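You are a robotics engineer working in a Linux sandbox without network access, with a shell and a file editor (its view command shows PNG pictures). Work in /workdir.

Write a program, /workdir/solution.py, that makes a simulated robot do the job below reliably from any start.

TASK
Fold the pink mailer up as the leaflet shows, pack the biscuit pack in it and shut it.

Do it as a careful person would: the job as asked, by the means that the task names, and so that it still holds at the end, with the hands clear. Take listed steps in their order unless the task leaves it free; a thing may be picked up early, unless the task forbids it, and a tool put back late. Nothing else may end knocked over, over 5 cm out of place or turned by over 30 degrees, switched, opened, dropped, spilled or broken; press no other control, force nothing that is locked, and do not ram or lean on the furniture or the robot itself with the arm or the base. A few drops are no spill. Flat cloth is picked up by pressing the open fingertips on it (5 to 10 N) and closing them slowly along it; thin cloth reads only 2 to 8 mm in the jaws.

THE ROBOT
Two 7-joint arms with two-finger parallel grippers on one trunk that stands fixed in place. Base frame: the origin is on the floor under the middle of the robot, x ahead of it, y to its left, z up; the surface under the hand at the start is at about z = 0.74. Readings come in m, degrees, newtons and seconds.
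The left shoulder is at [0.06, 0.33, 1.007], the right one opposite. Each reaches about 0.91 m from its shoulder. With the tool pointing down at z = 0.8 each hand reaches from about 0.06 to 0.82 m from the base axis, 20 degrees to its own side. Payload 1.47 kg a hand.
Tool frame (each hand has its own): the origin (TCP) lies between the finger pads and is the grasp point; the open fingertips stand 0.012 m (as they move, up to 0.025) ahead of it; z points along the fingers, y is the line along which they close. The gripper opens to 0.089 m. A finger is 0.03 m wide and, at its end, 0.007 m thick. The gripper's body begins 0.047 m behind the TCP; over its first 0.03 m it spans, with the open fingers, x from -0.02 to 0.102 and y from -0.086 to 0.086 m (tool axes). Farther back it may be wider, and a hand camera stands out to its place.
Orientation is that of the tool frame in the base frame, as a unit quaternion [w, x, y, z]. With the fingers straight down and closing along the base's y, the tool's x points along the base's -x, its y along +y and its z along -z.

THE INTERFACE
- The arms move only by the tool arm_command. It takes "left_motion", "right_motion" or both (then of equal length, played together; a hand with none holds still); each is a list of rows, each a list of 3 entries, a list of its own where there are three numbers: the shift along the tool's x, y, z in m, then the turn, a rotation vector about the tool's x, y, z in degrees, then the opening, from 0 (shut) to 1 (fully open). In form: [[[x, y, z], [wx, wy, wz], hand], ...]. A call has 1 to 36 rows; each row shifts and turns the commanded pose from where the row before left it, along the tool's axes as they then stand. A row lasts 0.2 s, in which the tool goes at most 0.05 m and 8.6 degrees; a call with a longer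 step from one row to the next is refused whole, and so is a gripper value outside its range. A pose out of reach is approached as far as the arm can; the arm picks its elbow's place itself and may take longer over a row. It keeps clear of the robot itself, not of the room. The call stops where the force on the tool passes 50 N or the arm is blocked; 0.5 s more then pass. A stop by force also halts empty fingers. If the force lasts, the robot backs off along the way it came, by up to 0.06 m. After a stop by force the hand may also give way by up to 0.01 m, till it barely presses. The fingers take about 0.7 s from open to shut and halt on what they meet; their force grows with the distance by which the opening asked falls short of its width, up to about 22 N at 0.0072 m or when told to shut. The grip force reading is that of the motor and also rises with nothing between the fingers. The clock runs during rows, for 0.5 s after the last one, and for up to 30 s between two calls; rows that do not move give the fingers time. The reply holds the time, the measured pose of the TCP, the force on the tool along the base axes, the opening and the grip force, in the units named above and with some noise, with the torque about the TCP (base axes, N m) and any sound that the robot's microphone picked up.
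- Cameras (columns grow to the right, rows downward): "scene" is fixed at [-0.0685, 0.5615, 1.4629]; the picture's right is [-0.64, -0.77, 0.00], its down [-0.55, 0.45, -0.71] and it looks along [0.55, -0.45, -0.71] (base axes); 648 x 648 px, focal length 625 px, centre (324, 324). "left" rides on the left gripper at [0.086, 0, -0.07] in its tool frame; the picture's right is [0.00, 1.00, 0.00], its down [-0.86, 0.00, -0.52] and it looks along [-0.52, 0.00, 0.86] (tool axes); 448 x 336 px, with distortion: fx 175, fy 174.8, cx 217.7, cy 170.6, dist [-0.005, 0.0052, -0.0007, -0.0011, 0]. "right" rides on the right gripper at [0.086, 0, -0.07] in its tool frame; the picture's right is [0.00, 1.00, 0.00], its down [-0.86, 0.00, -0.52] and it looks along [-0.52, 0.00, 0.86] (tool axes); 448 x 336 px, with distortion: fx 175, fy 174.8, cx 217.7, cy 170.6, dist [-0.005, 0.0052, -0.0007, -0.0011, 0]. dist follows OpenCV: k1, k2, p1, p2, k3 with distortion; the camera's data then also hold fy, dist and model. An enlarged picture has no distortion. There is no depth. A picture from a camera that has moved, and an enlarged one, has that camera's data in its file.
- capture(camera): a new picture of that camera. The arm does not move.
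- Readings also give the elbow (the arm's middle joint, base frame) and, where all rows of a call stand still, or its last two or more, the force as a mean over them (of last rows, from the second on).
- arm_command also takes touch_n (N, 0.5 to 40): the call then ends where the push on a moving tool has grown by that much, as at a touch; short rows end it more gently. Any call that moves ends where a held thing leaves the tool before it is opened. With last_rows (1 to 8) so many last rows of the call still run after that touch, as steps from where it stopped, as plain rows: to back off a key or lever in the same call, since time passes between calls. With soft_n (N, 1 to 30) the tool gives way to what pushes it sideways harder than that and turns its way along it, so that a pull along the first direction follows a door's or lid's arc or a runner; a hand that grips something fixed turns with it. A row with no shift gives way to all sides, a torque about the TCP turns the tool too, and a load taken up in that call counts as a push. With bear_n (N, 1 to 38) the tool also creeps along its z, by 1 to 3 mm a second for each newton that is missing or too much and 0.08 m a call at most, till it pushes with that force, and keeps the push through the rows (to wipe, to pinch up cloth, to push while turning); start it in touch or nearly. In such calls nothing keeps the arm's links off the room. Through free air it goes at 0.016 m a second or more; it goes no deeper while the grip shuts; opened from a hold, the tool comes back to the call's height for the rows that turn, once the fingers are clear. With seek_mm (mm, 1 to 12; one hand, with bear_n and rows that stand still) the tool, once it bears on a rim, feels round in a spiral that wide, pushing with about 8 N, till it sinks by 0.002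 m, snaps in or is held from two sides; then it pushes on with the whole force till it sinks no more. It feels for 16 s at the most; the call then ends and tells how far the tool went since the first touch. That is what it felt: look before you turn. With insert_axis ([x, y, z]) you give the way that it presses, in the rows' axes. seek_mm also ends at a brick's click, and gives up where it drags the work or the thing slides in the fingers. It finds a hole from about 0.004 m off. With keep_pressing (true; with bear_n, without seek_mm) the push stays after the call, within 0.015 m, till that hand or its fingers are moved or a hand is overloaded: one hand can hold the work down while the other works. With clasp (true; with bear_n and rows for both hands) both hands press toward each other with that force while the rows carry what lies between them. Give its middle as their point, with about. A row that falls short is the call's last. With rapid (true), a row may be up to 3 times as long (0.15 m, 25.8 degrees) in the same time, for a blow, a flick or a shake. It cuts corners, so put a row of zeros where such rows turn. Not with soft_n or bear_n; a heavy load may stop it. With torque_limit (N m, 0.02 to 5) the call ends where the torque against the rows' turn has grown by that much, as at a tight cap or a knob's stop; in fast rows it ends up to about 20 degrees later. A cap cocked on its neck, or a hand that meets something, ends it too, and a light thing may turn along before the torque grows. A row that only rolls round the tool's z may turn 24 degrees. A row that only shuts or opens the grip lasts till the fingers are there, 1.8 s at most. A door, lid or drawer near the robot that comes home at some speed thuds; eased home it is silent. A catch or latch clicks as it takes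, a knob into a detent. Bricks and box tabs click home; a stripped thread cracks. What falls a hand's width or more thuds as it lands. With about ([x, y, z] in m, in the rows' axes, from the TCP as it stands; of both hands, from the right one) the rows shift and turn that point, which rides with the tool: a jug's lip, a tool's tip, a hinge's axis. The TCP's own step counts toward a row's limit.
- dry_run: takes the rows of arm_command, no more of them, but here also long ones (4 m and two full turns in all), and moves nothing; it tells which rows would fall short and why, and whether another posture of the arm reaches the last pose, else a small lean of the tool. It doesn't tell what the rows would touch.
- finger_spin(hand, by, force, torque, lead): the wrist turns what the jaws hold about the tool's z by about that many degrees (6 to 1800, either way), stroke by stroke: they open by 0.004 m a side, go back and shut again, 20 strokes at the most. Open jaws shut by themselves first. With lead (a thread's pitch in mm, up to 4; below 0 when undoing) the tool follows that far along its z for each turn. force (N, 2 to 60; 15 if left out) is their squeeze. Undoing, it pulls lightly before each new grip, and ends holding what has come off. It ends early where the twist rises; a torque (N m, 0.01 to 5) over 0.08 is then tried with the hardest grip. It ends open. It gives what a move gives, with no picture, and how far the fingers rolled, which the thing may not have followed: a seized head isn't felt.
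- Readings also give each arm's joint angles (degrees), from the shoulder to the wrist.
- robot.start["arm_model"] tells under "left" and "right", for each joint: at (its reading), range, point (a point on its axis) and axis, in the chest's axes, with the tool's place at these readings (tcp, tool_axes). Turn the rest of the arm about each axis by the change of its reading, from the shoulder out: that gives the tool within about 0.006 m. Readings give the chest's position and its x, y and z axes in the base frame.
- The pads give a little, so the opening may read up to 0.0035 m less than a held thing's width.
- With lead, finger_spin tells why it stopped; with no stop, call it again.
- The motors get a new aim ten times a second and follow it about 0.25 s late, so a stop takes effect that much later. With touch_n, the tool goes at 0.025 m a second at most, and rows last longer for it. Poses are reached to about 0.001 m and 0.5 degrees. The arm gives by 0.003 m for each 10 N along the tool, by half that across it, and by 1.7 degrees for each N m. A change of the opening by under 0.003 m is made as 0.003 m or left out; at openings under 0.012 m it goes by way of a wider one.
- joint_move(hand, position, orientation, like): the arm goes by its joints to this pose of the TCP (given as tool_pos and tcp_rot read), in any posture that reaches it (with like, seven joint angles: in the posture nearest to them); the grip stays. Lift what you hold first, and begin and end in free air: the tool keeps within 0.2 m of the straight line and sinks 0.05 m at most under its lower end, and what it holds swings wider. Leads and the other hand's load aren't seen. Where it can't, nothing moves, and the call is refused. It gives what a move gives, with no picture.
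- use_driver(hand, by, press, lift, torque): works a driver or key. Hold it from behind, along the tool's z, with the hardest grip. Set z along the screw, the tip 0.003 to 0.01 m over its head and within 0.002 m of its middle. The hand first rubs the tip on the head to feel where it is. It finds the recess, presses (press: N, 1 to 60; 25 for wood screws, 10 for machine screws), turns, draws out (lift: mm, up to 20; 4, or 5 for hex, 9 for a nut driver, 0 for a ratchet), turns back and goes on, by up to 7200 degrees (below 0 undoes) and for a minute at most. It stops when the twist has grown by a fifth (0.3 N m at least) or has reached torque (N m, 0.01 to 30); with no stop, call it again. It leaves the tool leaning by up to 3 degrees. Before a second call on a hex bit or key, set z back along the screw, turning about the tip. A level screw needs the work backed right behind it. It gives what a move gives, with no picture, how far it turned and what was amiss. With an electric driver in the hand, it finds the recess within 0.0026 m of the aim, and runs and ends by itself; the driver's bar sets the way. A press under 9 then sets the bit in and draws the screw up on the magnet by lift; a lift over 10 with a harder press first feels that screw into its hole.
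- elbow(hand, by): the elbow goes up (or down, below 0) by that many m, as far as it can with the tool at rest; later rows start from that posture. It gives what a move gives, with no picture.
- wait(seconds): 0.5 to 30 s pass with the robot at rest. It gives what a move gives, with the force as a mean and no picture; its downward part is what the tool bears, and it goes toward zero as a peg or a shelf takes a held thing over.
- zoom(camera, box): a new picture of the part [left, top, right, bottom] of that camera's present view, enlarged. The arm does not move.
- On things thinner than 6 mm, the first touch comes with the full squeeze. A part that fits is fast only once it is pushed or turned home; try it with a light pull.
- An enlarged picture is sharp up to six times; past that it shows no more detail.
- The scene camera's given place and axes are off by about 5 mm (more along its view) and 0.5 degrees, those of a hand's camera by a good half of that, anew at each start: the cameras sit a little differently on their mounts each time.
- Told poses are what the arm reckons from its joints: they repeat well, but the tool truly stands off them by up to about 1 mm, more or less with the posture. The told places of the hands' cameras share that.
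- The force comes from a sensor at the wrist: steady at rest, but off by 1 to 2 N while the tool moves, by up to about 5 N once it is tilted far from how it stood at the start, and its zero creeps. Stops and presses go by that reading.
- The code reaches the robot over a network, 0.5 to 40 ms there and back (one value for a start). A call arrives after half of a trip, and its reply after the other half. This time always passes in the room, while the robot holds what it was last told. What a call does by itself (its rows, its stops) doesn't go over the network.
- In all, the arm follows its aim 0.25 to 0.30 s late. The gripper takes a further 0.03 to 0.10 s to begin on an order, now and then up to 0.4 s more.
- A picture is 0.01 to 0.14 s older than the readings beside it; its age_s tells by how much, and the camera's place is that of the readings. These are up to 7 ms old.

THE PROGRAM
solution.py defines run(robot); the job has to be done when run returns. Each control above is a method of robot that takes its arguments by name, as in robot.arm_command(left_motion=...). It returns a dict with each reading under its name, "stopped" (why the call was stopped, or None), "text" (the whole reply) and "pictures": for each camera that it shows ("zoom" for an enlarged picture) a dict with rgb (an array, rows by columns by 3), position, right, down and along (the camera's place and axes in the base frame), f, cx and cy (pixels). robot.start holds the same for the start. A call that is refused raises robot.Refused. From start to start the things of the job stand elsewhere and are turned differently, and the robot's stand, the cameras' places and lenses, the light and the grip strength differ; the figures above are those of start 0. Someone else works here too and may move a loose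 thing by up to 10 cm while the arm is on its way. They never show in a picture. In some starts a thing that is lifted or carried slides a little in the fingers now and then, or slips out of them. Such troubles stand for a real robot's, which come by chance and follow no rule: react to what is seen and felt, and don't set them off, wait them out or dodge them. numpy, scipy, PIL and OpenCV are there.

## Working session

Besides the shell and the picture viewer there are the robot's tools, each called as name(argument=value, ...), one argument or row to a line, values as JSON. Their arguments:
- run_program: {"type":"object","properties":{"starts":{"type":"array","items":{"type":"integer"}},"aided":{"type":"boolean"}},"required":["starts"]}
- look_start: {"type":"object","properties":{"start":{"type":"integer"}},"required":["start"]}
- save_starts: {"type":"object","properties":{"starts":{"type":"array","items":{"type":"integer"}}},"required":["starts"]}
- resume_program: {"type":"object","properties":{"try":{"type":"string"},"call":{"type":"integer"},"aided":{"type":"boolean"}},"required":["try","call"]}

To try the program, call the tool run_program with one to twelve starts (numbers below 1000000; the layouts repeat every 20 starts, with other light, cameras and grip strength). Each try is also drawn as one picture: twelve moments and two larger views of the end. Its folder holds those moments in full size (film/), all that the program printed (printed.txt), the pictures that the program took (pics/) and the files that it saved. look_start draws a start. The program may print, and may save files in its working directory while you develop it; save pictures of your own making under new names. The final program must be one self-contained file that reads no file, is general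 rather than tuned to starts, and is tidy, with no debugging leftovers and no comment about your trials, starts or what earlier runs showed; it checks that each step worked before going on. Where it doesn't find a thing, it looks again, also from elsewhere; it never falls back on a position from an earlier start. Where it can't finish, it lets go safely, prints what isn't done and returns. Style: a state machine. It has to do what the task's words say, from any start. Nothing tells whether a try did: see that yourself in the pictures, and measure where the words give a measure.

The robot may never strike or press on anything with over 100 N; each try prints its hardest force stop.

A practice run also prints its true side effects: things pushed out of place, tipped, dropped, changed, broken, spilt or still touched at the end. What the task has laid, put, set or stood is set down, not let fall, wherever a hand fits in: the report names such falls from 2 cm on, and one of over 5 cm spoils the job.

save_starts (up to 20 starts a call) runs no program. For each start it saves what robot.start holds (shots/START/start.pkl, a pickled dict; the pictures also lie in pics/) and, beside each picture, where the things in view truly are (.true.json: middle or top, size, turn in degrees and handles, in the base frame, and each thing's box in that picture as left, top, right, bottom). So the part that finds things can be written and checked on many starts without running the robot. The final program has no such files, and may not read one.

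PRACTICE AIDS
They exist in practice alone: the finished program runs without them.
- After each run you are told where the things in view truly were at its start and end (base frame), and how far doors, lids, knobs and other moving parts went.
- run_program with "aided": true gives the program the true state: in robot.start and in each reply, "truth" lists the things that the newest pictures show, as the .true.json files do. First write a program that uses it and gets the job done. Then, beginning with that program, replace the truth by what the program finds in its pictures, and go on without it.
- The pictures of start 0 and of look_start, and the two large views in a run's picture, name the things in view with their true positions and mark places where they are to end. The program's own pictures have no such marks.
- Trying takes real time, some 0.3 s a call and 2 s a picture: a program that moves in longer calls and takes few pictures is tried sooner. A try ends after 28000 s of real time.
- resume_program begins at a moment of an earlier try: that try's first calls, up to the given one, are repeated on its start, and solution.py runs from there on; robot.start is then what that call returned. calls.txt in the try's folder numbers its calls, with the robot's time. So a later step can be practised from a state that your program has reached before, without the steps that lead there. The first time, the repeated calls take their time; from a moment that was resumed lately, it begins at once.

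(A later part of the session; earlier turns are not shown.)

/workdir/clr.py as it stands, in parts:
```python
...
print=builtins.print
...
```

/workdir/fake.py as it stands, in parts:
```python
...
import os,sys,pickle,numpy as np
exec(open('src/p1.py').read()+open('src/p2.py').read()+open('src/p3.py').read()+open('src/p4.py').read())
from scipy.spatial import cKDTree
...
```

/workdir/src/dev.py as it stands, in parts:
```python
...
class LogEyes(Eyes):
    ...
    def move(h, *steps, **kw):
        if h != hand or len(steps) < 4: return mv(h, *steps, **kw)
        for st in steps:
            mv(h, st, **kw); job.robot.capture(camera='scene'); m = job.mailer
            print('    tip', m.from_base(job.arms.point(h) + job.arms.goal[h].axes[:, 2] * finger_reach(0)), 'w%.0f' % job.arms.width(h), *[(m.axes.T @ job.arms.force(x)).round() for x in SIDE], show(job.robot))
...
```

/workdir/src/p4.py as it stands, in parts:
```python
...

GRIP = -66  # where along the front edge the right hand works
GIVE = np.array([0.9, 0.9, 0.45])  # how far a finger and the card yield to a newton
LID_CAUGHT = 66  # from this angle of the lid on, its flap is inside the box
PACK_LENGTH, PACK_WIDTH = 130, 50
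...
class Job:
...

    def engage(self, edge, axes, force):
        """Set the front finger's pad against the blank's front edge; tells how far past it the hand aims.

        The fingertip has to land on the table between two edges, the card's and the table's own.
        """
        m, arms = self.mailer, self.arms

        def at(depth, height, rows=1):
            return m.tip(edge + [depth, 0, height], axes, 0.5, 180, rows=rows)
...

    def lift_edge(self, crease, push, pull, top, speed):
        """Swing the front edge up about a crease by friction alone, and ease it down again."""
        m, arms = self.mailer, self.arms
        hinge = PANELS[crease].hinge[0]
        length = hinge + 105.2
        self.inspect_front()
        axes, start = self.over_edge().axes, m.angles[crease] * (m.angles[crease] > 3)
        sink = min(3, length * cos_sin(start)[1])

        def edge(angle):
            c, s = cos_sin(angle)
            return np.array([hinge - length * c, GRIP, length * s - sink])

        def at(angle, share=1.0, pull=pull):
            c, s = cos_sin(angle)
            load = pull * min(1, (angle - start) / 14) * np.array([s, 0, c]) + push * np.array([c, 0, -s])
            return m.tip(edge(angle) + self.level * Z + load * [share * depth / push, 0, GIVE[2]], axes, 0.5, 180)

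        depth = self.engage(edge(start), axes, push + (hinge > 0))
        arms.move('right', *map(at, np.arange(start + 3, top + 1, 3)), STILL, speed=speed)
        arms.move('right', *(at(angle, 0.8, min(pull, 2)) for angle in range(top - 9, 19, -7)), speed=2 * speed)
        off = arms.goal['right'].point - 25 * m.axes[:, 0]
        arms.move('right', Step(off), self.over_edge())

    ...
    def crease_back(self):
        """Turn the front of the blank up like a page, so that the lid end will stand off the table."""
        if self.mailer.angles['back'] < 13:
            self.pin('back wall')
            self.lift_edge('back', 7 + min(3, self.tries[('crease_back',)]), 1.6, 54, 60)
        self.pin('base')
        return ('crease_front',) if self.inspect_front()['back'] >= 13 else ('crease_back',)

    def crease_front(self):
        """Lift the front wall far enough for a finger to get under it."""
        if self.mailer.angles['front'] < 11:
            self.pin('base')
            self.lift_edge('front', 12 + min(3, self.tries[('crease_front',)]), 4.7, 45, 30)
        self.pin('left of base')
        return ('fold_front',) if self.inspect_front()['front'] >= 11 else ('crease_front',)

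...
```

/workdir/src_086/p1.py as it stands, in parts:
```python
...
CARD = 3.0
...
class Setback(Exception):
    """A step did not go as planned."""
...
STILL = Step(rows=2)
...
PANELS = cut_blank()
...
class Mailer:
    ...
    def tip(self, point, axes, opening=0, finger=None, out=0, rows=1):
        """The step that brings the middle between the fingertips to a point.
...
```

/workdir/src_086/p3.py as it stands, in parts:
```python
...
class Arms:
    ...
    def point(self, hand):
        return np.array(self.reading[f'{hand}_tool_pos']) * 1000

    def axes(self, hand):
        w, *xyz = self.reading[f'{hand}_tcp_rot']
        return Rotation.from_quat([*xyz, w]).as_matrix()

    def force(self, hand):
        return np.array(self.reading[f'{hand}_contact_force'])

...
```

run_program(
  starts=[209,205,208,206],
  aided=true,
)

```text
start 209: the program ran to its end; ended at 97 s after 71 calls; force stops 0; side effects: mailer is still touched; picture: runs/089_start209/film.png
truly, at the start (base frame, m): pink mailer middle [0.309, 0.113, 0.741], turned -87.0 degrees; biscuit pack middle [0.44, -0.208, 0.75], turned -22.0 degrees; pink mailer inside top [0.313, 0.114, 0.743], turned -87.0 degrees; pink mailer right lid wing middle [0.472, 0.021, 0.741], turned to 0.0 degrees (shut 90.0, open 0.0); pink mailer right back ear middle [0.393, 0.005, 0.741], turned to 0.0 degrees (shut 90.0, open 0.0); pink mailer right inner wall middle [0.319, -0.065, 0.741], turned to 0.0 degrees (shut 90.0, open 0.0); pink mailer right wall top middle [0.317, -0.036, 0.741], turned to 0.0 degrees (shut 90.0, open 0.0); pink mailer right outer wall middle [0.316, -0.006, 0.741], turned to -0.0 degrees (shut 90.0, open 0.0); pink mailer left back ear middle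 [0.381, 0.23, 0.741], turned to 0.0 degrees (shut 90.0, open 0.0); pink mailer left lid wing middle [0.461, 0.223, 0.741], turned to 0.0 degrees (shut 90.0, open 0.0); mailer leaflet middle [0.753, 0.014, 0.873], turned -89.0 degrees; pink mailer left outer wall middle [0.303, 0.233, 0.741], turned to -0.0 degrees (shut 90.0, open 0.0); pink mailer left wall top middle [0.302, 0.263, 0.741], turned to 0.0 degrees (shut 90.0, open 0.0); pink mailer left inner wall middle [0.3, 0.292, 0.741], turned to 0.0 degrees (shut 90.0, open 0.0); pink mailer back wall middle [0.388, 0.118, 0.741], turned to -0.0 degrees (shut 90.0, open 0.0); pink mailer lid middle [0.466, 0.122, 0.741], turned to -0.0 degrees (shut 90.0, open 0.0)
truly, at the end (base frame, m): pink mailer middle [0.308, 0.114, 0.741], turned -87.0 degrees; biscuit pack middle [0.44, -0.208, 0.75], turned -22.0 degrees; pink mailer inside top [0.312, 0.114, 0.743], turned -87.0 degrees; pink mailer left outer wall middle [0.301, 0.234, 0.742], turned to 0.5 degrees (shut 90.0, open 0.0); pink mailer left back ear middle [0.377, 0.231, 0.749], turned to 0.0 degrees (shut 90.0, open 0.0); pink mailer left wall top middle [0.299, 0.263, 0.742], turned to -0.0 degrees (shut 90.0, open 0.0); pink mailer back wall middle [0.386, 0.119, 0.75], turned to 18.4 degrees (shut 90.0, open 0.0); pink mailer left inner wall middle [0.297, 0.293, 0.742], turned to -0.0 degrees (shut 90.0, open 0.0); pink mailer left front ear middle [0.225, 0.222, 0.75], turned to -0.0 degrees (shut 90.0, open 0.0); pink mailer left lid wing middle [0.454, 0.224, 0.775], turned to 0.0 degrees (shut 90.0, open 0.0); pink mailer front wall middle [0.231, 0.109, 0.75], turned to 18.7 degrees (shut 90.0, open 0.0); pink mailer right front ear middle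 [0.239, -0.003, 0.75], turned to 0.0 degrees (shut 90.0, open 0.0); pink mailer lid middle [0.459, 0.123, 0.774], turned to 0.0 degrees (shut 90.0, open 0.0); pink mailer right outer wall middle [0.315, -0.006, 0.742], turned to 0.6 degrees (shut 90.0, open 0.0); pink mailer right wall top middle [0.317, -0.036, 0.742], turned to -0.0 degrees (shut 90.0, open 0.0); pink mailer right back ear middle [0.391, 0.006, 0.75], turned to 0.5 degrees (shut 90.0, open 0.0)
truly, parts that move: pink mailer right lid wing turns from 90 (shut) to 0 (open) degrees: 0 at the start, 0 to 0.3 on the way, 0.3 at the end; pink mailer right back ear turns from 90 (shut) to 0 (open) degrees: 0 at the start, -0.3 to 0.5 on the way, 0.5 at the end; pink mailer right inner wall turns from 90 (shut) to 0 (open) degrees: 0 at the start, 0 to 0 on the way, -0 at the end; pink mailer right wall top turns from 90 (shut) to 0 (open) degrees: 0 at the start, 0 to 0 on the way, -0 at the end; pink mailer right outer wall turns from 90 (shut) to 0 (open) degrees: -0 at the start, -0 to 4.6 on the way, 0.6 at the end; pink mailer left back ear turns from 90 (shut) to 0 (open) degrees: 0 at the start, 0 to 0.1 on the way, 0 at the end; pink mailer left lid wing turns from 90 (shut) to 0 (open) degrees: 0 at the start, 0 to 0 on the way, 0 at the end; pink mailer left outer wall turns from 90 (shut) to 0 (open) degrees: -0 at the start, -0 to 2.5 on the way, 0.5 at the end

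start 205: the program ran to its end; ended at 469 s after 387 calls; force stops 0; side effects: none; picture: runs/089_start205/film.png
truly, at the start (base frame, m): pink mailer middle [0.34, 0.161, 0.741], turned -86.0 degrees; biscuit pack middle [0.497, -0.123, 0.75], turned 128.0 degrees; pink mailer inside top [0.344, 0.161, 0.743], turned -86.0 degrees; pink mailer left back ear middle [0.41, 0.278, 0.741], turned to 0.0 degrees (shut 90.0, open 0.0); pink mailer left outer wall middle [0.332, 0.281, 0.741], turned to -0.0 degrees (shut 90.0, open 0.0); pink mailer left wall top middle [0.33, 0.31, 0.741], turned to 0.0 degrees (shut 90.0, open 0.0); pink mailer back wall middle [0.419, 0.166, 0.741], turned to -0.0 degrees (shut 90.0, open 0.0); pink mailer left lid wing middle [0.49, 0.272, 0.741], turned to 0.0 degrees (shut 90.0, open 0.0); pink mailer left inner wall middle [0.328, 0.34, 0.741], turned to 0.0 degrees (shut 90.0, open 0.0); pink mailer left front ear middle [0.255, 0.268, 0.741], turned to -0.0 degrees (shut 90.0, open 0.0); pink mailer lid middle [0.496, 0.171, 0.741], turned to -0.0 degrees (shut 90.0, open 0.0); pink mailer right inner wall middle [0.351, -0.018, 0.741], turned to 0.0 degrees (shut 90.0, open 0.0); pink mailer front wall middle [0.261, 0.156, 0.741], turned to -0.0 degrees (shut 90.0, open 0.0); pink mailer right wall top middle [0.349, 0.011, 0.741], turned to 0.0 degrees (shut 90.0, open 0.0); pink mailer right outer wall middle [0.347, 0.041, 0.741], turned to -0.0 degrees (shut 90.0, open 0.0); pink mailer tuck flap middle [0.569, 0.176, 0.741], turned to -0.0 degrees (shut 90.0, open 0.0)
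truly, at the end (base frame, m): pink mailer middle [0.334, 0.163, 0.742], turned -87.0 degrees; biscuit pack middle [0.497, -0.123, 0.75], turned 128.0 degrees; pink mailer inside top [0.338, 0.163, 0.743], turned -87.0 degrees; pink mailer left inner wall middle [0.323, 0.342, 0.742], turned to -0.0 degrees (shut 90.0, open 0.0); pink mailer left lid wing middle [0.48, 0.272, 0.774], turned to 0.0 degrees (shut 90.0, open 0.0); pink mailer left wall top middle [0.325, 0.312, 0.742], turned to -0.0 degrees (shut 90.0, open 0.0); pink mailer right inner wall middle [0.344, -0.016, 0.742], turned to -0.0 degrees (shut 90.0, open 0.0); pink mailer left back ear middle [0.403, 0.28, 0.749], turned to -0.0 degrees (shut 90.0, open 0.0); pink mailer left outer wall middle [0.327, 0.283, 0.742], turned to 0.2 degrees (shut 90.0, open 0.0); pink mailer right wall top middle [0.342, 0.013, 0.742], turned to -0.0 degrees (shut 90.0, open 0.0); pink mailer right back ear middle [0.416, 0.055, 0.75], turned to 0.4 degrees (shut 90.0, open 0.0); pink mailer right lid wing middle [0.491, 0.07, 0.774], turned to 0.3 degrees (shut 90.0, open 0.0); pink mailer right outer wall middle [0.34, 0.043, 0.742], turned to 0.5 degrees (shut 90.0, open 0.0); pink mailer left front ear middle [0.25, 0.271, 0.742], turned to -0.0 degrees (shut 90.0, open 0.0); pink mailer right front ear middle [0.263, 0.046, 0.742], turned to 0.0 degrees (shut 90.0, open 0.0); pink mailer lid middle [0.485, 0.171, 0.774], turned to -0.2 degrees (shut 90.0, open 0.0)
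truly, parts that move: pink mailer left back ear turns from 90 (shut) to 0 (open) degrees: 0 at the start, 0 to 0.1 on the way, -0 at the end; pink mailer left outer wall turns from 90 (shut) to 0 (open) degrees: -0 at the start, -0 to 2.7 on the way, 0.2 at the end; pink mailer left wall top turns from 90 (shut) to 0 (open) degrees: 0 at the start, 0 to 0 on the way, -0 at the end; pink mailer back wall turns from 90 (shut) to 0 (open) degrees: -0 at the start, -0 to 51.2 on the way, 18.3 at the end; pink mailer left lid wing turns from 90 (shut) to 0 (open) degrees: 0 at the start, 0 to 0 on the way, 0 at the end; pink mailer left inner wall turns from 90 (shut) to 0 (open) degrees: 0 at the start, 0 to 0 on the way, -0 at the end; pink mailer left front ear turns from 90 (shut) to 0 (open) degrees: -0 at the start, -0 to -0 on the way, -0 at the end; pink mailer lid turns from 90 (shut) to 0 (open) degrees: -0 at the start, -0.2 to 0.2 on the way, -0.2 at the end

start 208: the program ran to its end; ended at 149 s after 107 calls; force stops 1, the hardest at 50 N; side effects: mailer is still touched; picture: runs/089_start208/film.png
truly, at the start (base frame, m): pink mailer middle [0.312, 0.044, 0.741], turned -94.0 degrees; biscuit pack middle [0.453, -0.262, 0.75], turned -165.0 degrees; pink mailer inside top [0.316, 0.044, 0.743], turned -94.0 degrees; pink mailer left lid wing middle [0.475, 0.135, 0.741], turned to 0.0 degrees (shut 90.0, open 0.0); pink mailer lid middle [0.468, 0.034, 0.741], turned to -0.0 degrees (shut 90.0, open 0.0); pink mailer left back ear middle [0.397, 0.152, 0.741], turned to 0.0 degrees (shut 90.0, open 0.0); pink mailer back wall middle [0.391, 0.039, 0.741], turned to -0.0 degrees (shut 90.0, open 0.0); pink mailer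 right back ear middle [0.382, -0.073, 0.741], turned to 0.0 degrees (shut 90.0, open 0.0); pink mailer tuck flap middle [0.541, 0.029, 0.741], turned to -0.0 degrees (shut 90.0, open 0.0); pink mailer right lid wing middle [0.462, -0.067, 0.741], turned to 0.0 degrees (shut 90.0, open 0.0); pink mailer right inner wall middle [0.3, -0.134, 0.741], turned to 0.0 degrees (shut 90.0, open 0.0); pink mailer right wall top middle [0.302, -0.105, 0.741], turned to 0.0 degrees (shut 90.0, open 0.0); pink mailer left outer wall middle [0.32, 0.164, 0.741], turned to -0.0 degrees (shut 90.0, open 0.0); pink mailer right outer wall middle [0.304, -0.075, 0.741], turned to -0.0 degrees (shut 90.0, open 0.0); pink mailer left wall top middle [0.322, 0.194, 0.741], turned to 0.0 degrees (shut 90.0, open 0.0); pink mailer left inner wall middle [0.324, 0.223, 0.741], turned to 0.0 degrees (shut 90.0, open 0.0)
truly, at the end (base frame, m): pink mailer middle [0.313, 0.044, 0.741], turned -92.0 degrees; biscuit pack middle [0.453, -0.262, 0.75], turned -165.0 degrees; pink mailer inside top [0.317, 0.044, 0.743], turned -92.0 degrees; pink mailer left outer wall middle [0.317, 0.164, 0.742], turned to 0.4 degrees (shut 90.0, open 0.0); pink mailer left back ear middle [0.393, 0.154, 0.749], turned to 0.1 degrees (shut 90.0, open 0.0); pink mailer left wall top middle [0.318, 0.194, 0.742], turned to -0.0 degrees (shut 90.0, open 0.0); pink mailer back wall middle [0.391, 0.041, 0.75], turned to 17.9 degrees (shut 90.0, open 0.0); pink mailer left inner wall middle [0.32, 0.223, 0.742], turned to -0.0 degrees (shut 90.0, open 0.0); pink mailer left front ear middle [0.241, 0.159, 0.749], turned to 0.0 degrees (shut 90.0, open 0.0); pink mailer left lid wing middle [0.469, 0.139, 0.774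], turned to 0.0 degrees (shut 90.0, open 0.0); pink mailer front wall middle [0.235, 0.047, 0.75], turned to 17.9 degrees (shut 90.0, open 0.0); pink mailer right front ear middle [0.232, -0.066, 0.749], turned to 0.0 degrees (shut 90.0, open 0.0); pink mailer lid middle [0.464, 0.038, 0.773], turned to -0.2 degrees (shut 90.0, open 0.0); pink mailer right outer wall middle [0.308, -0.076, 0.742], turned to 0.7 degrees (shut 90.0, open 0.0); pink mailer right wall top middle [0.307, -0.106, 0.742], turned to -0.0 degrees (shut 90.0, open 0.0); pink mailer right back ear middle [0.385, -0.072, 0.749], turned to 0.6 degrees (shut 90.0, open 0.0)
truly, parts that move: pink mailer left lid wing turns from 90 (shut) to 0 (open) degrees: 0 at the start, 0 to 0 on the way, 0 at the end; pink mailer lid turns from 90 (shut) to 0 (open) degrees: -0 at the start, -0.2 to 0.2 on the way, -0.2 at the end; pink mailer left back ear turns from 90 (shut) to 0 (open) degrees: 0 at the start, 0 to 0.1 on the way, 0.1 at the end; pink mailer back wall turns from 90 (shut) to 0 (open) degrees: -0 at the start, -0 to 50.1 on the way, 17.9 at the end; pink mailer right back ear turns from 90 (shut) to 0 (open) degrees: 0 at the start, -0.2 to 0.6 on the way, 0.6 at the end; pink mailer tuck flap turns from 90 (shut) to 0 (open) degrees: -0 at the start, -0 to -0 on the way, -0 at the end; pink mailer right lid wing turns from 90 (shut) to 0 (open) degrees: 0 at the start, 0 to 0.3 on the way, 0.3 at the end; pink mailer right inner wall turns from 90 (shut) to 0 (open) degrees: 0 at the start, 0 to 0 on the way, -0 at the end

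start 206: the program ran to its end; ended at 98 s after 72 calls; force stops 0; side effects: mailer is still touched; picture: runs/089_start206/film.png
truly, at the start (base frame, m): pink mailer middle [0.301, 0.161, 0.741], turned -91.0 degrees; biscuit pack middle [0.439, -0.167, 0.75], turned 147.0 degrees; pink mailer inside top [0.305, 0.161, 0.743], turned -91.0 degrees; pink mailer left back ear middle [0.381, 0.272, 0.741], turned to 0.0 degrees (shut 90.0, open 0.0); pink mailer left lid wing middle [0.46, 0.259, 0.741], turned to 0.0 degrees (shut 90.0, open 0.0); pink mailer left outer wall middle [0.303, 0.281, 0.741], turned to -0.0 degrees (shut 90.0, open 0.0); pink mailer left wall top middle [0.304, 0.311, 0.741], turned to 0.0 degrees (shut 90.0, open 0.0); pink mailer back wall middle [0.38, 0.159, 0.741], turned to -0.0 degrees (shut 90.0, open 0.0); pink mailer left inner wall middle [0.305, 0.34, 0.741], turned to 0.0 degrees (shut 90.0, open 0.0); pink mailer lid middle [0.457, 0.158, 0.741], turned to -0.0 degrees (shut 90.0, open 0.0); pink mailer left front ear middle [0.226, 0.275, 0.741], turned to -0.0 degrees (shut 90.0, open 0.0); pink mailer right inner wall middle [0.297, -0.018, 0.741], turned to 0.0 degrees (shut 90.0, open 0.0); pink mailer right back ear middle [0.376, 0.047, 0.741], turned to 0.0 degrees (shut 90.0, open 0.0); pink mailer right wall top middle [0.297, 0.011, 0.741], turned to 0.0 degrees (shut 90.0, open 0.0); pink mailer tuck flap middle [0.531, 0.156, 0.741], turned to -0.0 degrees (shut 90.0, open 0.0); pink mailer right outer wall middle [0.298, 0.041, 0.741], turned to -0.0 degrees (shut 90.0, open 0.0)
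truly, at the end (base frame, m): pink mailer middle [0.299, 0.162, 0.741], turned -91.0 degrees; biscuit pack middle [0.439, -0.167, 0.75], turned 147.0 degrees; pink mailer inside top [0.303, 0.162, 0.743], turned -91.0 degrees; pink mailer left outer wall middle [0.301, 0.282, 0.742], turned to 0.5 degrees (shut 90.0, open 0.0); pink mailer left back ear middle [0.377, 0.273, 0.75], turned to 0.1 degrees (shut 90.0, open 0.0); pink mailer left wall top middle [0.302, 0.312, 0.742], turned to -0.0 degrees (shut 90.0, open 0.0); pink mailer back wall middle [0.376, 0.16, 0.75], turned to 18.8 degrees (shut 90.0, open 0.0); pink mailer left inner wall middle [0.302, 0.341, 0.742], turned to -0.0 degrees (shut 90.0, open 0.0); pink mailer left front ear middle [0.225, 0.276, 0.75], turned to -0.0 degrees (shut 90.0, open 0.0); pink mailer left lid wing middle [0.452, 0.26, 0.775], turned to 0.1 degrees (shut 90.0, open 0.0); pink mailer front wall middle [0.222, 0.163, 0.751], turned to 20.7 degrees (shut 90.0, open 0.0); pink mailer right front ear middle [0.221, 0.051, 0.75], turned to 0.1 degrees (shut 90.0, open 0.0); pink mailer lid middle [0.45, 0.159, 0.775], turned to -0.1 degrees (shut 90.0, open 0.0); pink mailer right outer wall middle [0.296, 0.042, 0.742], turned to 0.6 degrees (shut 90.0, open 0.0); pink mailer right wall top middle [0.296, 0.012, 0.742], turned to -0.0 degrees (shut 90.0, open 0.0); pink mailer right back ear middle [0.373, 0.048, 0.75], turned to 0.4 degrees (shut 90.0, open 0.0)
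truly, parts that move: pink mailer left back ear turns from 90 (shut) to 0 (open) degrees: 0 at the start, 0 to 0.1 on the way, 0.1 at the end; pink mailer left lid wing turns from 90 (shut) to 0 (open) degrees: 0 at the start, 0 to 0.1 on the way, 0.1 at the end; pink mailer left outer wall turns from 90 (shut) to 0 (open) degrees: -0 at the start, -0 to 2.8 on the way, 0.5 at the end; pink mailer left wall top turns from 90 (shut) to 0 (open) degrees: 0 at the start, 0 to 0 on the way, -0 at the end; pink mailer back wall turns from 90 (shut) to 0 (open) degrees: -0 at the start, -0 to 52.1 on the way, 18.8 at the end; pink mailer left inner wall turns from 90 (shut) to 0 (open) degrees: 0 at the start, 0 to 0 on the way, -0 at the end; pink mailer lid turns from 90 (shut) to 0 (open) degrees: -0 at the start, -0.1 to 0.3 on the way, -0.1 at the end; pink mailer left front ear turns from 90 (shut) to 0 (open) degrees: -0 at the start, -0 to -0 on the way, -0 at the end
```

```bash
cd /workdir; for s in 209 205 208 206; do echo "--- $s"; grep -v "look\|search\|calib\|None\|survey" runs/089_start$s/log.txt | cut -c1-125; done
```

```text
--- 209
== crease_back call 20 t=31
   40 [-106.9 -66.3  4.6] give [0. -0.3 0.2] [2.8 -0.8 23.5] [0.4 0.5 0.3] true [-0.6 1.4] level 0.0027703545864142254
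   42 [-104.7 -65.4  0.5] give [-5.6 0.6 1.2] [3.1 -0.9 22.9] [-9.7 -0.4 7.2] true [-0.6 1.4] level 0.0027703545864142254
== crease_front call 53 t=73
   57 [-106.4 -65.5  20.3] give [0.5 0.5 0.3] [3.5 -1. 27.9] [0.1 0.1 0. ] true [0.8 1.3] level 0.0027703545864142254
   59 [-106.6 -66.2  3.6] give [0.3 -0.2 -0.8] [3.4 -1.1 27.9] [0. 0.5 0.3] true [0.8 1.3] level 0.0027703545864142254
   61 [-104.1 -65.   0.4] give [-7.8 1.  1.2] [4. -1. 27.6] [-13.7 -0.4  6.5] true [0.8 1.3] level 0.0027703545864142254
== fold_front call 71 t=97
end t=97 308 114 3 t0 B=18 F=19
--- 205
== crease_back call 20 t=28
   44 [-107.6 -65.8  3.9] give [-0.1 0.1 -0.1] [2.9 0.1 25.3] [0.  0. -0.1] true [-1.2 0.8] level -0.39722964541356304
   46 [-104.  -65.1  -0.1] give [-4.8 0.9 1. ] [3.1 -0. 25.2] [-7.1 -0.4 3.6] true [-1.2 0.8] level -0.39722964541356304
   48 [-103.8 -65.  -0.3] give [-5.9 0.9 0.9] [3.3 -0.1 25.1] [-8.7 -0.2 3.9] true [-1.2 0.8] level -0.39722964541356304
== crease_front call 59 t=75
   63 [-106.4 -66.  19.8] give [1.  0.1 -0.2] [5.3 -1.7 24. ] [-0.1 0.2 -0.2] true [-0.3 0.9] level -0.39722964541356304
   65 [-107.1 -66.3  3.1] give [0.3 -0.3 -0.9] [4.9 -1.1 25. ] [-0.2 0.2 -0.1] true [-0.3 0.9] level -0.39722964541356304
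   67 [-103.9 -64.8  -0.6] give [-7.5 1.2 0.6] [5.1 -1. 24.5] [-11.5 -1.7  4.5] true [-0.3 0.9] level -0.39722964541356304
   69 [-104.1 -64.8  -0.8] give [-8.4 1.3 0.5] [5.2 -0.9 24.5] [-13.4 -1.7  5.4] true [-0.3 0.9] level -0.39722964541356304
   71 [-104.3 -65.3  0.1] give [-0.8 0.8 0.2] [4.9 -0.9 24.8] [-2.6 1.1 0.8] true [-0.3 0.9] level -0.39722964541356304
   73 [-105.4 -66.4  3.5] give [0.5 -0.4 -0.5] [4.7 -0.9 25.1] [0.  0.2 -0.1] true [-0.3 0.9] level -0.39722964541356304
   75 [-104.1 -65.3  -0.7] give [-7.4 0.8 0.5] [5.1 -0.7 24.6] [-11.4 -1.8  4.9] true [-0.3 0.9] level -0.39722964541356304
   77 [-104.2 -65.6  0. ] give [-0.4 0.5 0.1] [4.8 -0.8 25. ] [-2.5 -0.2 2.8] true [-0.3 0.9] level -0.39722964541356304
   79 [-109.4 -66.1  3.6] give [-0.1 -0.1 -0.4] [4.7 -0.7 25.1] [-0.1 0.3 -0.1] true [-0.3 0.9] level -0.39722964541356304
   81 [-104.1 -64.6  -0.6] give [-7.7 1.4 0.6] [4.8 -0.7 24.7] [-10.8 -0.5  5.8] true [-1.3 0.9] level -0.39722964541356304
   83 [-104.1 -64.6  -0.7] give [-9.2 1.5 0.5] [5. -0.7 24.5] [-12.9 -1.4  5.3] true [-1.3 0.9] level -0.39722964541356304
   85 [-104.3 -64.8  -0. ] give [-0.8 1.3 -0. ] [4.8 -0.7 24.6] [-1.4 1.5 2.2] true [-0.3 0.9] level -0.39722964541356304
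Setback in "crease front": the finger finds no hold on the front edge
== crease_front call 105 t=126
   126 [-107.3 -65.8  4.3] give [0.1 0.2 0.4] [3.5 -0.8 27.8] [-0.1 0.5 -0.2] true [-0.5 0.7] level -0.4972296454135858
   128 [-103.7 -65.4  -0.7] give [-7.7 0.6 0.6] [3.9 -0.6 27.3] [-12.1 -1.  5.3] true [-0.5 0.7] level -0.4972296454135858
   130 [-103.9 -65.6  0.4] give [-0.8 0.4 0.5] [3.6 -0.6 27.8] [-1.6 1.3 0.4] true [-0.5 0.7] level -0.4972296454135858
   132 [-105.9 -65.9  3.9] give [-0.  0.1 0. ] [3.3 -0.4 28. ] [-0.2 0.5 -0.2] true [-0.5 0.7] level -0.4972296454135858
   134 [-103.8 -65.3  -0.7] give [-7.9 0.7 0.6] [3.9 -0.7 27.3] [-12.  -0.2  3.1] true [-0.5 0.7] level -0.4972296454135858
   136 [-103.9 -65.4  -0. ] give [-0.6 0.6 0.1] [3.8 -0.6 27.5] [-2.2 1.  0.3] true [-0.5 0.7] level -0.4972296454135858
   138 [-109.  -66.5  4.7] give [0.3 -0.5 0.8] [3.5 -0.6 27.8] [0.  0.4 -0.1] true [-0.5 0.7] level -0.4972296454135858
   140 [-103.8 -65.2  -0.9] give [-7.8 0.8 0.4] [3.8 -0.5 27.5] [-12.3 -1.2  5.3] true [-0.5 0.7] level -0.4972296454135858
   142 [-104.2 -65.5  0.2] give [-0.7 0.5 0.4] [3.4 -0.5 27.8] [-2.6 0.5 1.2] true [-0.5 0.7] level -0.4972296454135858
Setback in "crease front": the finger finds no hold on the front edge
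== crease_front call 162 t=196
   185 [-107.6 -66.2  3.3] give [-0.2 -0.2 -0.3] [4.4 -0.8 25.3] [-0.2 0.5 0.1] true [-0.3 1.5] level -0.7972296454135404
   187 [-103.5 -65.5  -0.7] give [-8.3 0.6 0.9] [4.5 -0.8 24.7] [-12.9 -1.5  5.5] true [-0.3 1.5] level -0.7972296454135404
   189 [-103.8 -65.7  0. ] give [-0.8 0.3 0.5] [4.3 -0.6 25.1] [-2.2 0.1 1. ] true [-0.3 1.5] level -0.7972296454135404
   191 [-106.4 -66.4  3.7] give [-0.4 -0.4 0.1] [4.1 -0.8 25.3] [-0.1 0.5 0. ] true [-0.3 1.5] level -0.7972296454135404
   193 [-103.7 -65.2  -0.8] give [-8.4 0.9 0.8] [4.5 -0.7 24.8] [-13.3 -1.8  4.1] true [-0.3 1.5] level -0.7972296454135404
   195 [-103.9 -65.4  -0.1] give [-0.8 0.5 0.4] [4.3 -0.7 25. ] [-2.4 0.9 0.6] true [-0.3 1.5] level -0.7972296454135404
   197 [-109.6 -66.   4.5] give [-0.1 -0.  0.9] [3.9 -0.5 25.4] [0.  0.5 -0.1] true [-0.3 1.5] level -0.7972296454135404
   199 [-103.7 -65.2  -1. ] give [-8.4 0.9 0.7] [4.4 -0.5 24.9] [-13.3 -2.5  6. ] true [-0.3 1.5] level -0.7972296454135404
   201 [-104.  -65.5  0.1] give [-0.9 0.5 0.6] [4. -0.6 25.2] [-2.5 1.  0.6] true [-0.3 1.5] level -0.7972296454135404
Setback in "crease front": the finger finds no hold on the front edge
== crease_front call 221 t=267
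   244 [-106.7 -66.3  4.1] give [0.7 -0.3 0.2] [3.6 -0.1 27.9] [0.  0.6 -0.3] true [-0.5 1. ] level -0.4972296454135858
   246 [-103.6 -65.7  -0.6] give [-8.4 0.4 0.7] [4. -0.1 27.4] [-13.8 -2.  4.1] true [-0.5 1. ] level -0.4972296454135858
   248 [-103.9 -65.9  0.3] give [-0.8 0.2 0.5] [3.6 -0. 27.9] [-2.6 0.5 -0.2] true [-0.5 1. ] level -0.4972296454135858
   250 [-105.2 -66.5  4.4] give [0.7 -0.4 0.5] [3.7 -0.1 28. ] [-0.1 0.5 -0.3] true [-0.5 1. ] level -0.4972296454135858
   252 [-103.6 -65.7  -0.5] give [-8.4 0.3 0.8] [4.  0. 27.3] [-14.4 -2.1  4.5] true [-0.5 1. ] level -0.4972296454135858
   254 [-104.  -65.6  0. ] give [-1.  0.4 0.2] [3.8 0. 27.8] [-2.7 1.3 -0.8] true [-0.5 1. ] level -0.4972296454135858
   256 [-108.7 -66.1  5.1] give [0.6 -0.1 1.2] [3.4 0.2 28. ] [-0.1 0.7 -0.2] true [-0.5 1. ] level -0.4972296454135858
   258 [-103.6 -65.4  -0.9] give [-8.3 0.6 0.5] [3.9 0. 27.4] [-14.  -2.  4.2] true [-0.5 1. ] level -0.4972296454135858
   260 [-103.8 -66.   0. ] give [-0.8 -0.  0.2] [3.8 0. 27.7] [-3.3 1. -0.8] true [-0.5 1. ] level -0.4972296454135858
Setback in "crease front": the finger finds no hold on the front edge
== crease_front call 280 t=340
   301 [-108.  -66.4  3.6] give [-0.6 -0.3 -0.1] [4.4 -0.4 25.5] [0.  0.6 -0.2] true [-0.8 1. ] level -0.6972296454135176
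   303 [-103.9 -65.5  -0.6] give [-8.7 0.6 0.9] [4.5 -0.4 24.9] [-13.2 -2.6  5.9] true [-0.8 1. ] level -0.6972296454135176
   305 [-104.1 -65.6  -0.1] give [-0.8 0.4 0.3] [4.3 -0.5 25.6] [-2.4 0.9 0.1] true [-0.8 1. ] level -0.6972296454135176
   307 [-106.3 -66.5  3.5] give [-0.4 -0.4 -0.2] [4.2 -0.2 25.6] [0.  0.7 -0.3] true [-0.8 1. ] level -0.6972296454135176
   309 [-103.6 -64.9  -0.6] give [-8.7 1.2 0.9] [4.3 -0.2 25.3] [-12.4 -0.1  3. ] true [-0.8 1. ] level -0.6972296454135176
   311 [-104.3 -65.4  0.1] give [-0.9 0.6 0.5] [4.2 -0.4 25.4] [-2.3 1.2 0.2] true [-0.8 1. ] level -0.6972296454135176
   313 [-109.4 -65.8  4.4] give [0. 0.3 0.7] [3.9 -0.3 25.7] [-0.1 0.7 -0.3] true [-0.8 1. ] level -0.6972296454135176
   315 [-103.8 -65.  -0.6] give [-9.  1.1 0.9] [4.3 -0.3 25. ] [-12.9 -0.3  3.2] true [-0.8 1. ] level -0.6972296454135176
   317 [-104.2 -65.3  0.1] give [-0.6 0.7 0.5] [4. -0.1 25.5] [-2.4 1.3 0.2] true [-0.8 1. ] level -0.6972296454135176
Setback in "crease front": the finger finds no hold on the front edge
== crease_front call 337 t=409
   360 [-106.8 -66.1  3.8] give [0.2 -0.1 0. ] [4.2 -0.2 25.9] [-0.3 0.9 -0.3] true [-1.  1.6] level -0.5972296454136086
   362 [-103.7 -65.4  -0.5] give [-8.8 0.6 0.9] [4.5 -0.3 25.3] [-13.4 -2.3  5.8] true [-1.  1.6] level -0.5972296454136086
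   364 [-104.1 -65.5  0.3] give [-0.8 0.5 0.5] [4.2 0.1 25.8] [-2.6 1.4 0.5] true [-1.  1.6] level -0.5972296454136086
   366 [-105.  -65.8  4. ] give [0.5 0.2 0.2] [4.2 -0.1 25.8] [-0.3 0.8 -0.2] true [-1.  1.6] level -0.5972296454136086
   368 [-103.3 -65.3  -0.6] give [-8.6 0.7 0.8] [4.3 -0.1 25.4] [-13.1 -1.7  3.6] true [-1.  1.6] level -0.5972296454136086
   370 [-104.2 -65.6  0.1] give [-1.1 0.4 0.3] [4.1 0.1 25.6] [-2.8 1.  0.7] true [-1.  1.6] level -0.5972296454136086
   372 [-108.8 -66.4  4.4] give [0.2 -0.4 0.6] [4. -0.1 26. ] [-0.3 0.8 -0.1] true [-1.  1.6] level -0.5972296454136086
   374 [-103.6 -65.5  -0.6] give [-8.7 0.6 0.8] [4.3 -0.2 25.2] [-13.8 -0.1  3.5] true [-1.  1.6] level -0.5972296454136086
   376 [-104.2 -65.8  0.2] give [-1.  0.2 0.4] [4.3 -0.3 25.5] [-2.9 0.9 0.1] true [-1.  1.6] level -0.5972296454136086
Setback in "crease front": the finger finds no hold on the front edge
Not done: the step "crease front" and all after it, up to shutting the packed mailer.
end t=469 334 163 3 t0 B=18
--- 208
== crease_back call 20 t=29
   40 [-107.4 -66.1  4.1] give [-0. -0.2 -0.4] [2. -1.3 23.1] [0.5 0.1 -0.2] true [-0.4 0.1] level 0.10277035458643696
   42 [-106.8 -65.4  -0.1] give [-6.9 0.5 0.6] [2.3 -1.3 22.7] [-13.9 -0.7  6.3] true [-0.4 0.1] level 0.10277035458643696
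== crease_front call 55 t=74
   59 [-107.4 -66.4  19.7] give [0. -0.4 -0.3] [4.1 -1.3 25. ] [0.3 0. 0. ] true [0.1 0.4] level 0.10277035458643696
   61 [-107.5 -66.1  4. ] give [-0.1 -0.1 -0.5] [4.1 -1. 25.1] [0.4 0.2 0. ] true [0.1 0.4] level 0.10277035458643696
 STOP 62 stopped in row 11 (left hand): the force on the tool passed its limit at 50 N (the readings are from after the
Setback in "crease front": stopped in row 11 (left hand): the force on the tool passed its limit at 50 N (the readings are fr
== crease_front call 82 t=112
   94 [-108.1 -65.2  20.1] give [-0.6 0.9 0.1] [1.9 0.3 26.1] [0.4 0.1 0.1] true [-0.1 -0.3] level 0.10277035458643696
   96 [-107.9 -66.4  4.1] give [-0.4 -0.3 -0.4] [2.2 -0.1 25.7] [0.3 0.1 0.3] true [-0.1 -0.3] level 0.10277035458643696
   98 [-104.6 -65.5  0.1] give [-8.4 0.5 0.9] [2.9 -0.4 25. ] [-16.3  0.2  7.5] true [-0.1 -0.3] level 0.10277035458643696
== fold_front call 107 t=149
end t=149 313 44 -2 t0 B=18 F=18
--- 206
== crease_back call 20 t=29
   41 [-106.7 -66.6  4.6] give [0.2 -0.6 -0.1] [3.5 -1.3 25.1] [0. -0.1 -0.1] true [0.2 0.4] level 0.30277035458648244
   43 [-105.3 -66.2  -1.3] give [-6.3 -0.1 -0.9] [3.8 -1.5 24.6] [-9.8 -0.7 -0.1] true [0.2 0.4] level 0.30277035458648244
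== crease_front call 54 t=74
   58 [-107.1 -66.7  19.2] give [-0.2 -0.6 -0.8] [4.5 -1.3 25.1] [0.2 -0.5 -0.3] true [0.9 -0. ] level 0.30277035458648244
   60 [-106.7 -66.3  4.4] give [0.2 -0.3 -0.3] [4.5 -1.4 25.4] [0.1 -0.2 -0.2] true [-0.1 -0.1] level 0.30277035458648244
   62 [-104.2 -66.3  -2.3] give [-8.2 -0.2 -1.8] [5.2 -1.5 24.7] [-12.2 -1.  0. ] true [0.9 -0. ] level 0.30277035458648244
== fold_front call 72 t=97
end t=97 299 162 -1 t0 B=19 F=21
```

```bash
cd /workdir; python - <<'P'
s=open('src/p4.py').read()
a=s.index("    def engage(self"); b=s.index("    def lift_edge(")
s=s[:a]+'''    def engage(self, edge, axes, force, gap):
        """Set the front finger's pad against the blank's front edge; tells how far past it the hand aims.

        The fingertip lands only a small gap short of the card, since the table's own edge may be near.
        """
        m, arms = self.mailer, self.arms

        def at(depth, height, rows=1):
            return m.tip(edge + [depth, 0, height], axes, 0.5, 180, rows=rows)

        if self.level is None:
            arms.move('right', at(12, 40), at(12, CARD + 3), STILL)
            zero = arms.force('right')
            for height in np.arange(-0.5, -7, -1):
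                arms.move('right', at(12, CARD + height), STILL)
                if (arms.force('right') - zero)[2] > 3:
                    break
            self.level = arms.point('right')[2] - at(12, CARD).point[2] - 0.3
            arms.move('right', at(12, 12))
        depth, low = 0.8 * force, self.level - 0.6
        arms.move('right', at(-gap, 16), at(-gap, low + 5), STILL)
        zero = arms.force('right')
        arms.move('right', at(-gap, low + 1.5), at(-gap, low, 2), at(depth, low, 7), STILL)
        for _ in range(4):
            felt = -(arms.force('right') - zero) @ m.axes[:, 0]
            if felt > 0.88 * force:
                return depth
            depth += min(3, 0.8 * (force - felt))
            arms.move('right', at(depth, low), STILL)
        self.level = None
        raise Setback('the finger finds no hold on the front edge')

'''+s[b:]
s=s.replace("""        hinge = PANELS[crease].hinge[0]
        length = hinge + 105.2
""","""        hinge, retries = PANELS[crease].hinge[0], self.tries[(f'crease_{crease}',)] - 1
        length, push = hinge + 105.2, push + min(2, retries)
""")
s=s.replace("depth = self.engage(edge(start), axes, push + (hinge > 0))","depth = self.engage(edge(start), axes, push + (hinge > 0), EDGE_GAPS[retries % len(EDGE_GAPS)])")
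s=s.replace("self.lift_edge('back', 7 + min(3, self.tries[('crease_back',)]), 1.6, 54, 60)","self.lift_edge('back', 8, 1.6, 54, 60)")
s=s.replace("self.lift_edge('front', 12 + min(3, self.tries[('crease_front',)]), 4.7, 45, 30)","self.lift_edge('front', 13, 4.7, 45, 30)")
s=s.replace("""GRIP = -66  # where along the front edge the right hand works
""","""GRIP = -66  # where along the front edge the right hand works
EDGE_GAPS = 1.5, 0.3, 3  # how far short of that edge the fingertip lands, attempt by attempt
""")
open('src/p4.py','w').write(s)
P
diff src_086/p4.py src/p4.py | head -120
cat > solution.py <<'P'
import numpy as np
def run(robot):
    r = robot.start
    for k in r:
        if k.startswith(('left','right')): print(k, np.round(r[k], 3))
P
sed -n 56,66p runs/089_start208/calls.txt; cat clr.py | head -60
```

```text
22a23
> EDGE_GAPS = 1.5, 0.3, 3  # how far short of that edge the fingertip lands, attempt by attempt
244,245c245,249
<     def engage(self, edge, axes, force):
<         """Set the front finger's pad against the blank's front edge; tells how far past it the hand aims."""
---
>     def engage(self, edge, axes, force, gap):
>         """Set the front finger's pad against the blank's front edge; tells how far past it the hand aims.
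> 
>         The fingertip lands only a small gap short of the card, since the table's own edge may be near.
>         """
258,260c262,265
<             self.level = height + (arms.point('right') - arms.goal['right'].point)[2] - 0.3
<         depth, height = 0.8 * force, self.level - 0.6
<         arms.move('right', at(-5, 20 if arms.point('right')[2] > TABLE + 60 else 8), at(-5, height + 1.5), STILL)
---
>             self.level = arms.point('right')[2] - at(12, CARD).point[2] - 0.3
>             arms.move('right', at(12, 12))
>         depth, low = 0.8 * force, self.level - 0.6
>         arms.move('right', at(-gap, 16), at(-gap, low + 5), STILL)
262c267
<         arms.move('right', at(-2, height + 0.3), at(0, height), at(depth, height, 6), STILL)
---
>         arms.move('right', at(-gap, low + 1.5), at(-gap, low, 2), at(depth, low, 7), STILL)
268,269c273,274
<             arms.move('right', at(depth, height), STILL)
<         self.level -= 0.5
---
>             arms.move('right', at(depth, low), STILL)
>         self.level = None
275,276c280,281
<         hinge = PANELS[crease].hinge[0]
<         length = hinge + 105.2
---
>         hinge, retries = PANELS[crease].hinge[0], self.tries[(f'crease_{crease}',)] - 1
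>         length, push = hinge + 105.2, push + min(2, retries)
290c295
<         depth = self.engage(edge(start), axes, push + (hinge > 0))
---
>         depth = self.engage(edge(start), axes, push + (hinge > 0), EDGE_GAPS[retries % len(EDGE_GAPS)])
399c404
<             self.lift_edge('back', 7 + min(3, self.tries[('crease_back',)]), 1.6, 54, 60)
---
>             self.lift_edge('back', 8, 1.6, 54, 60)
407c412
<             self.lift_edge('front', 12 + min(3, self.tries[('crease_front',)]), 4.7, 45, 30)
---
>             self.lift_edge('front', 13, 4.7, 45, 30)
676c681
<             return ('check_lid',)
---
>             return ('press_lid',)
705c710
<                   *map(on_lid, (77, 85, 98)), STILL, speed=50)
---
>                   *map(on_lid, (77, 85, 91)), STILL, speed=50)
708c713,717
<         return ('check_lid',)
---
>         return ('press_lid',)
> 
>     def lid_angle(self):
>         self.mailer.angles.update(lid=90, tuck=90)
>         return self.inspect_from_both_sides('lid', 'tuck')['lid']
711c720
<         """Press home a lid whose flap is already in the box."""
---
>         """Press the lid home. Only a lid whose flap sticks in the box has stayed down; any other springs back."""
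712a722,724
>         arms.wait(2)
>         if not self.lid_angle() > LID_CAUGHT:
>             return ('shut',)
714,727c726,730
<         arms.move('left', m.tip((-20, 0, 215), axes), m.tip((-20, 0, 110), axes))
<         arms.move('left', m.tip((-20, 0, 52), axes), STILL, speed=50)
<         arms.wait(5)
<         arms.move('left', m.tip((-20, 0, 110), axes), self.lookout('left'))
<         return ('check_lid',)
< 
<     def check_lid(self):
<         """Only a lid whose flap sticks in the box stays down; any other springs half open."""
<         m = self.mailer
<         self.arms.wait(2)
<         m.angles.update(lid=90, tuck=90)
<         if self.inspect_from_both_sides('lid', 'tuck')['lid'] > 88:
<             return None
<         return ('press_lid',) if m.angles['lid'] > LID_CAUGHT else ('shut',)
---
>         arms.move('left', m.tip((-28, 0, 215), axes), m.tip((-28, 0, 110), axes))
>         arms.move('left', m.tip((-28, 0, 49), axes), STILL, speed=50)
>         arms.wait(3)
>         arms.move('left', m.tip((-28, 0, 110), axes), self.lookout('left'))
>         return None if self.lid_angle() > 88.5 else ('press_lid',)
56 75.3 s zoom
57 75.3 s zoom
58 77.7 s arm_command
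59 77.7 s capture
60 79.1 s arm_command
61 79.1 s capture
62 81.8 s arm_command
63 84.3 s arm_command
64 86.8 s joint_move
65 88.0 s arm_command
66 90.9 s arm_command
import numpy as np,cv2,pickle,builtins
from lib import *
from card import PANELS,place
print=builtins.print
from scipy.spatial import cKDTree
POSES=pickle.load(open('poses.pkl','rb'))
def boxpts(lo,hi,step=4):
    ax=[np.linspace(a,b,max(2,int((b-a)/step)+1)) for a,b in zip(lo,hi)]
    G=np.stack(np.meshgrid(*ax,indexing='ij'),-1).reshape(-1,3)
    return G[(np.isclose(G,lo)|np.isclose(G,hi)).any(1)]
def bar(a,b,hx,r):
    a,b=np.array(a,float),np.array(b,float); n=int(np.linalg.norm(b-a)/3)+2; o=[]
    for t in np.linspace(0,1,n):
        c=a+(b-a)*t
        for k in np.linspace(0,2*np.pi,8,endpoint=False):
            for x in np.linspace(-hx,hx,4): o.append([x,c[0]+r*np.cos(k),c[1]+r*np.sin(k)])
    return np.array(o)
from functools import lru_cache
@lru_cache(None)
def gripper(g):
    w=44.4*g; tz=tipz(g)*1000; P={}
    f=np.vstack([boxpts((-15,w,tz-40),(15,w+6.5,tz),2),boxpts((-8,w+6.5,tz-42),(8,w+13,tz-8),3)])
    j=(w+10,tz-46); k=(46+34*g,-41-24*g)
    kn=np.vstack([bar(j,(20,-66),14,6),bar(j,(j[0]+15+2*g,j[1]-15),8,6),bar((j[0]+15+2*g,j[1]-15),k,7,6),bar(k,(35,-70-10*g),7,6)])
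    m=np.array([1,-1,1])
    P['finger']=np.vstack([f,f*m]); P['knuckle']=np.vstack([kn,kn*m])
    b=[]
    for z in np.arange(-46,-151,-4):
        hx=23+(-46-z)*.135; hy=50-max(0,-90-z)*.12
        b.append(boxpts((-hx,-hy,z),(hx,hy,z+.01),4 if z==-46 else 5))
        if z!=-46: b[-1]=b[-1][(np.abs(b[-1][:,0])>hx-.1)|(np.abs(b[-1][:,1])>hy-.1)]
    b=np.vstack(b); P['body']=b[(np.abs(b[:,0])/(24+(-46-b[:,2])*.135))**6+(np.abs(b[:,1])/51)**6<1.55]
    P['box']=boxpts((-56,-16,-118),(-32,16,-80))
    P['cam']=np.vstack([boxpts((-12,-12,-12),(12,12,12))@rot(Y,-31).T+[93,0,-83],boxpts((0,-7,-4),(60,7,4))@rot(Y,-32).T+[36,0,-122]])
    P['ring']=np.vstack([[[38*np.cos(a),38*np.sin(a),z] for a in np.linspace(0,6.28,50) for z in range(-180,-149,5)],boxpts((-10,38,-172),(10,52,-152))])
    return P
class Sim(Job):
    def __init__(s,start=19):
        st=pickle.load(open(f'shots/{start}/start.pkl','rb')); s.model=st['arm_model']; s.chest=np.array(st['chest position'])
        x,y,h=POSES[start][:3]; s.c=np.array([x,y,.74]); s.M=rot(Z,np.degrees(h)); s.q={}
    def hand(s,h,wp,arm=True):
        p,R,g=wp[:3]; out={n:(q/1000@R.T+p-s.c)@s.M*1000 for n,q in gripper(round(g,2)).items()}
        caps=[]
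        if arm:
            q=ik(s,h,p,R); s.q[h]=q; m=s.model[h]; P,Q,pts=fk(m,q); pts=pts+s.chest
            err=np.linalg.norm(P+s.chest-p)*1000
            if err>1: print('  IK err',h,round(err,1))
            Rr=np.eye(3)
            for ax,a0,a in list(zip(m['axis'],m['at'],q))[:4]: Rr=Rr@rot(ax,a-a0)
            a5=Rr@np.array(m['axis'][4]); e2=pts[4]-a5*((pts[4]-pts[3])@a5)
            fl=p-R[:,2]*.18
            for a,b_,r in((pts[1],pts[3],60),(pts[3],e2,55),(e2,pts[4]+(e2-pts[4])*.45,52),(e2,pts[4],45),(pts[4],fl-R[:,2]*.05,42),(fl-R[:,2]*.03,fl-R[:,2]*.105,42)):
                caps.append((s.U(a),s.U(b_),r))
        return out,caps
def cardpts(ang,step=2.5):
    T=place(ang); out={}
    for n,(_,_,_,poly) in PANELS.items():
        poly=np.array(poly,np.float32); lo,hi=poly.min(0),poly.max(0)
        if n not in _cp:
            G=np.stack(np.meshgrid(*[np.linspace(a,b,int((b-a)/step)+2) for a,b in zip(lo,hi)]),-1).reshape(-1,2)
```

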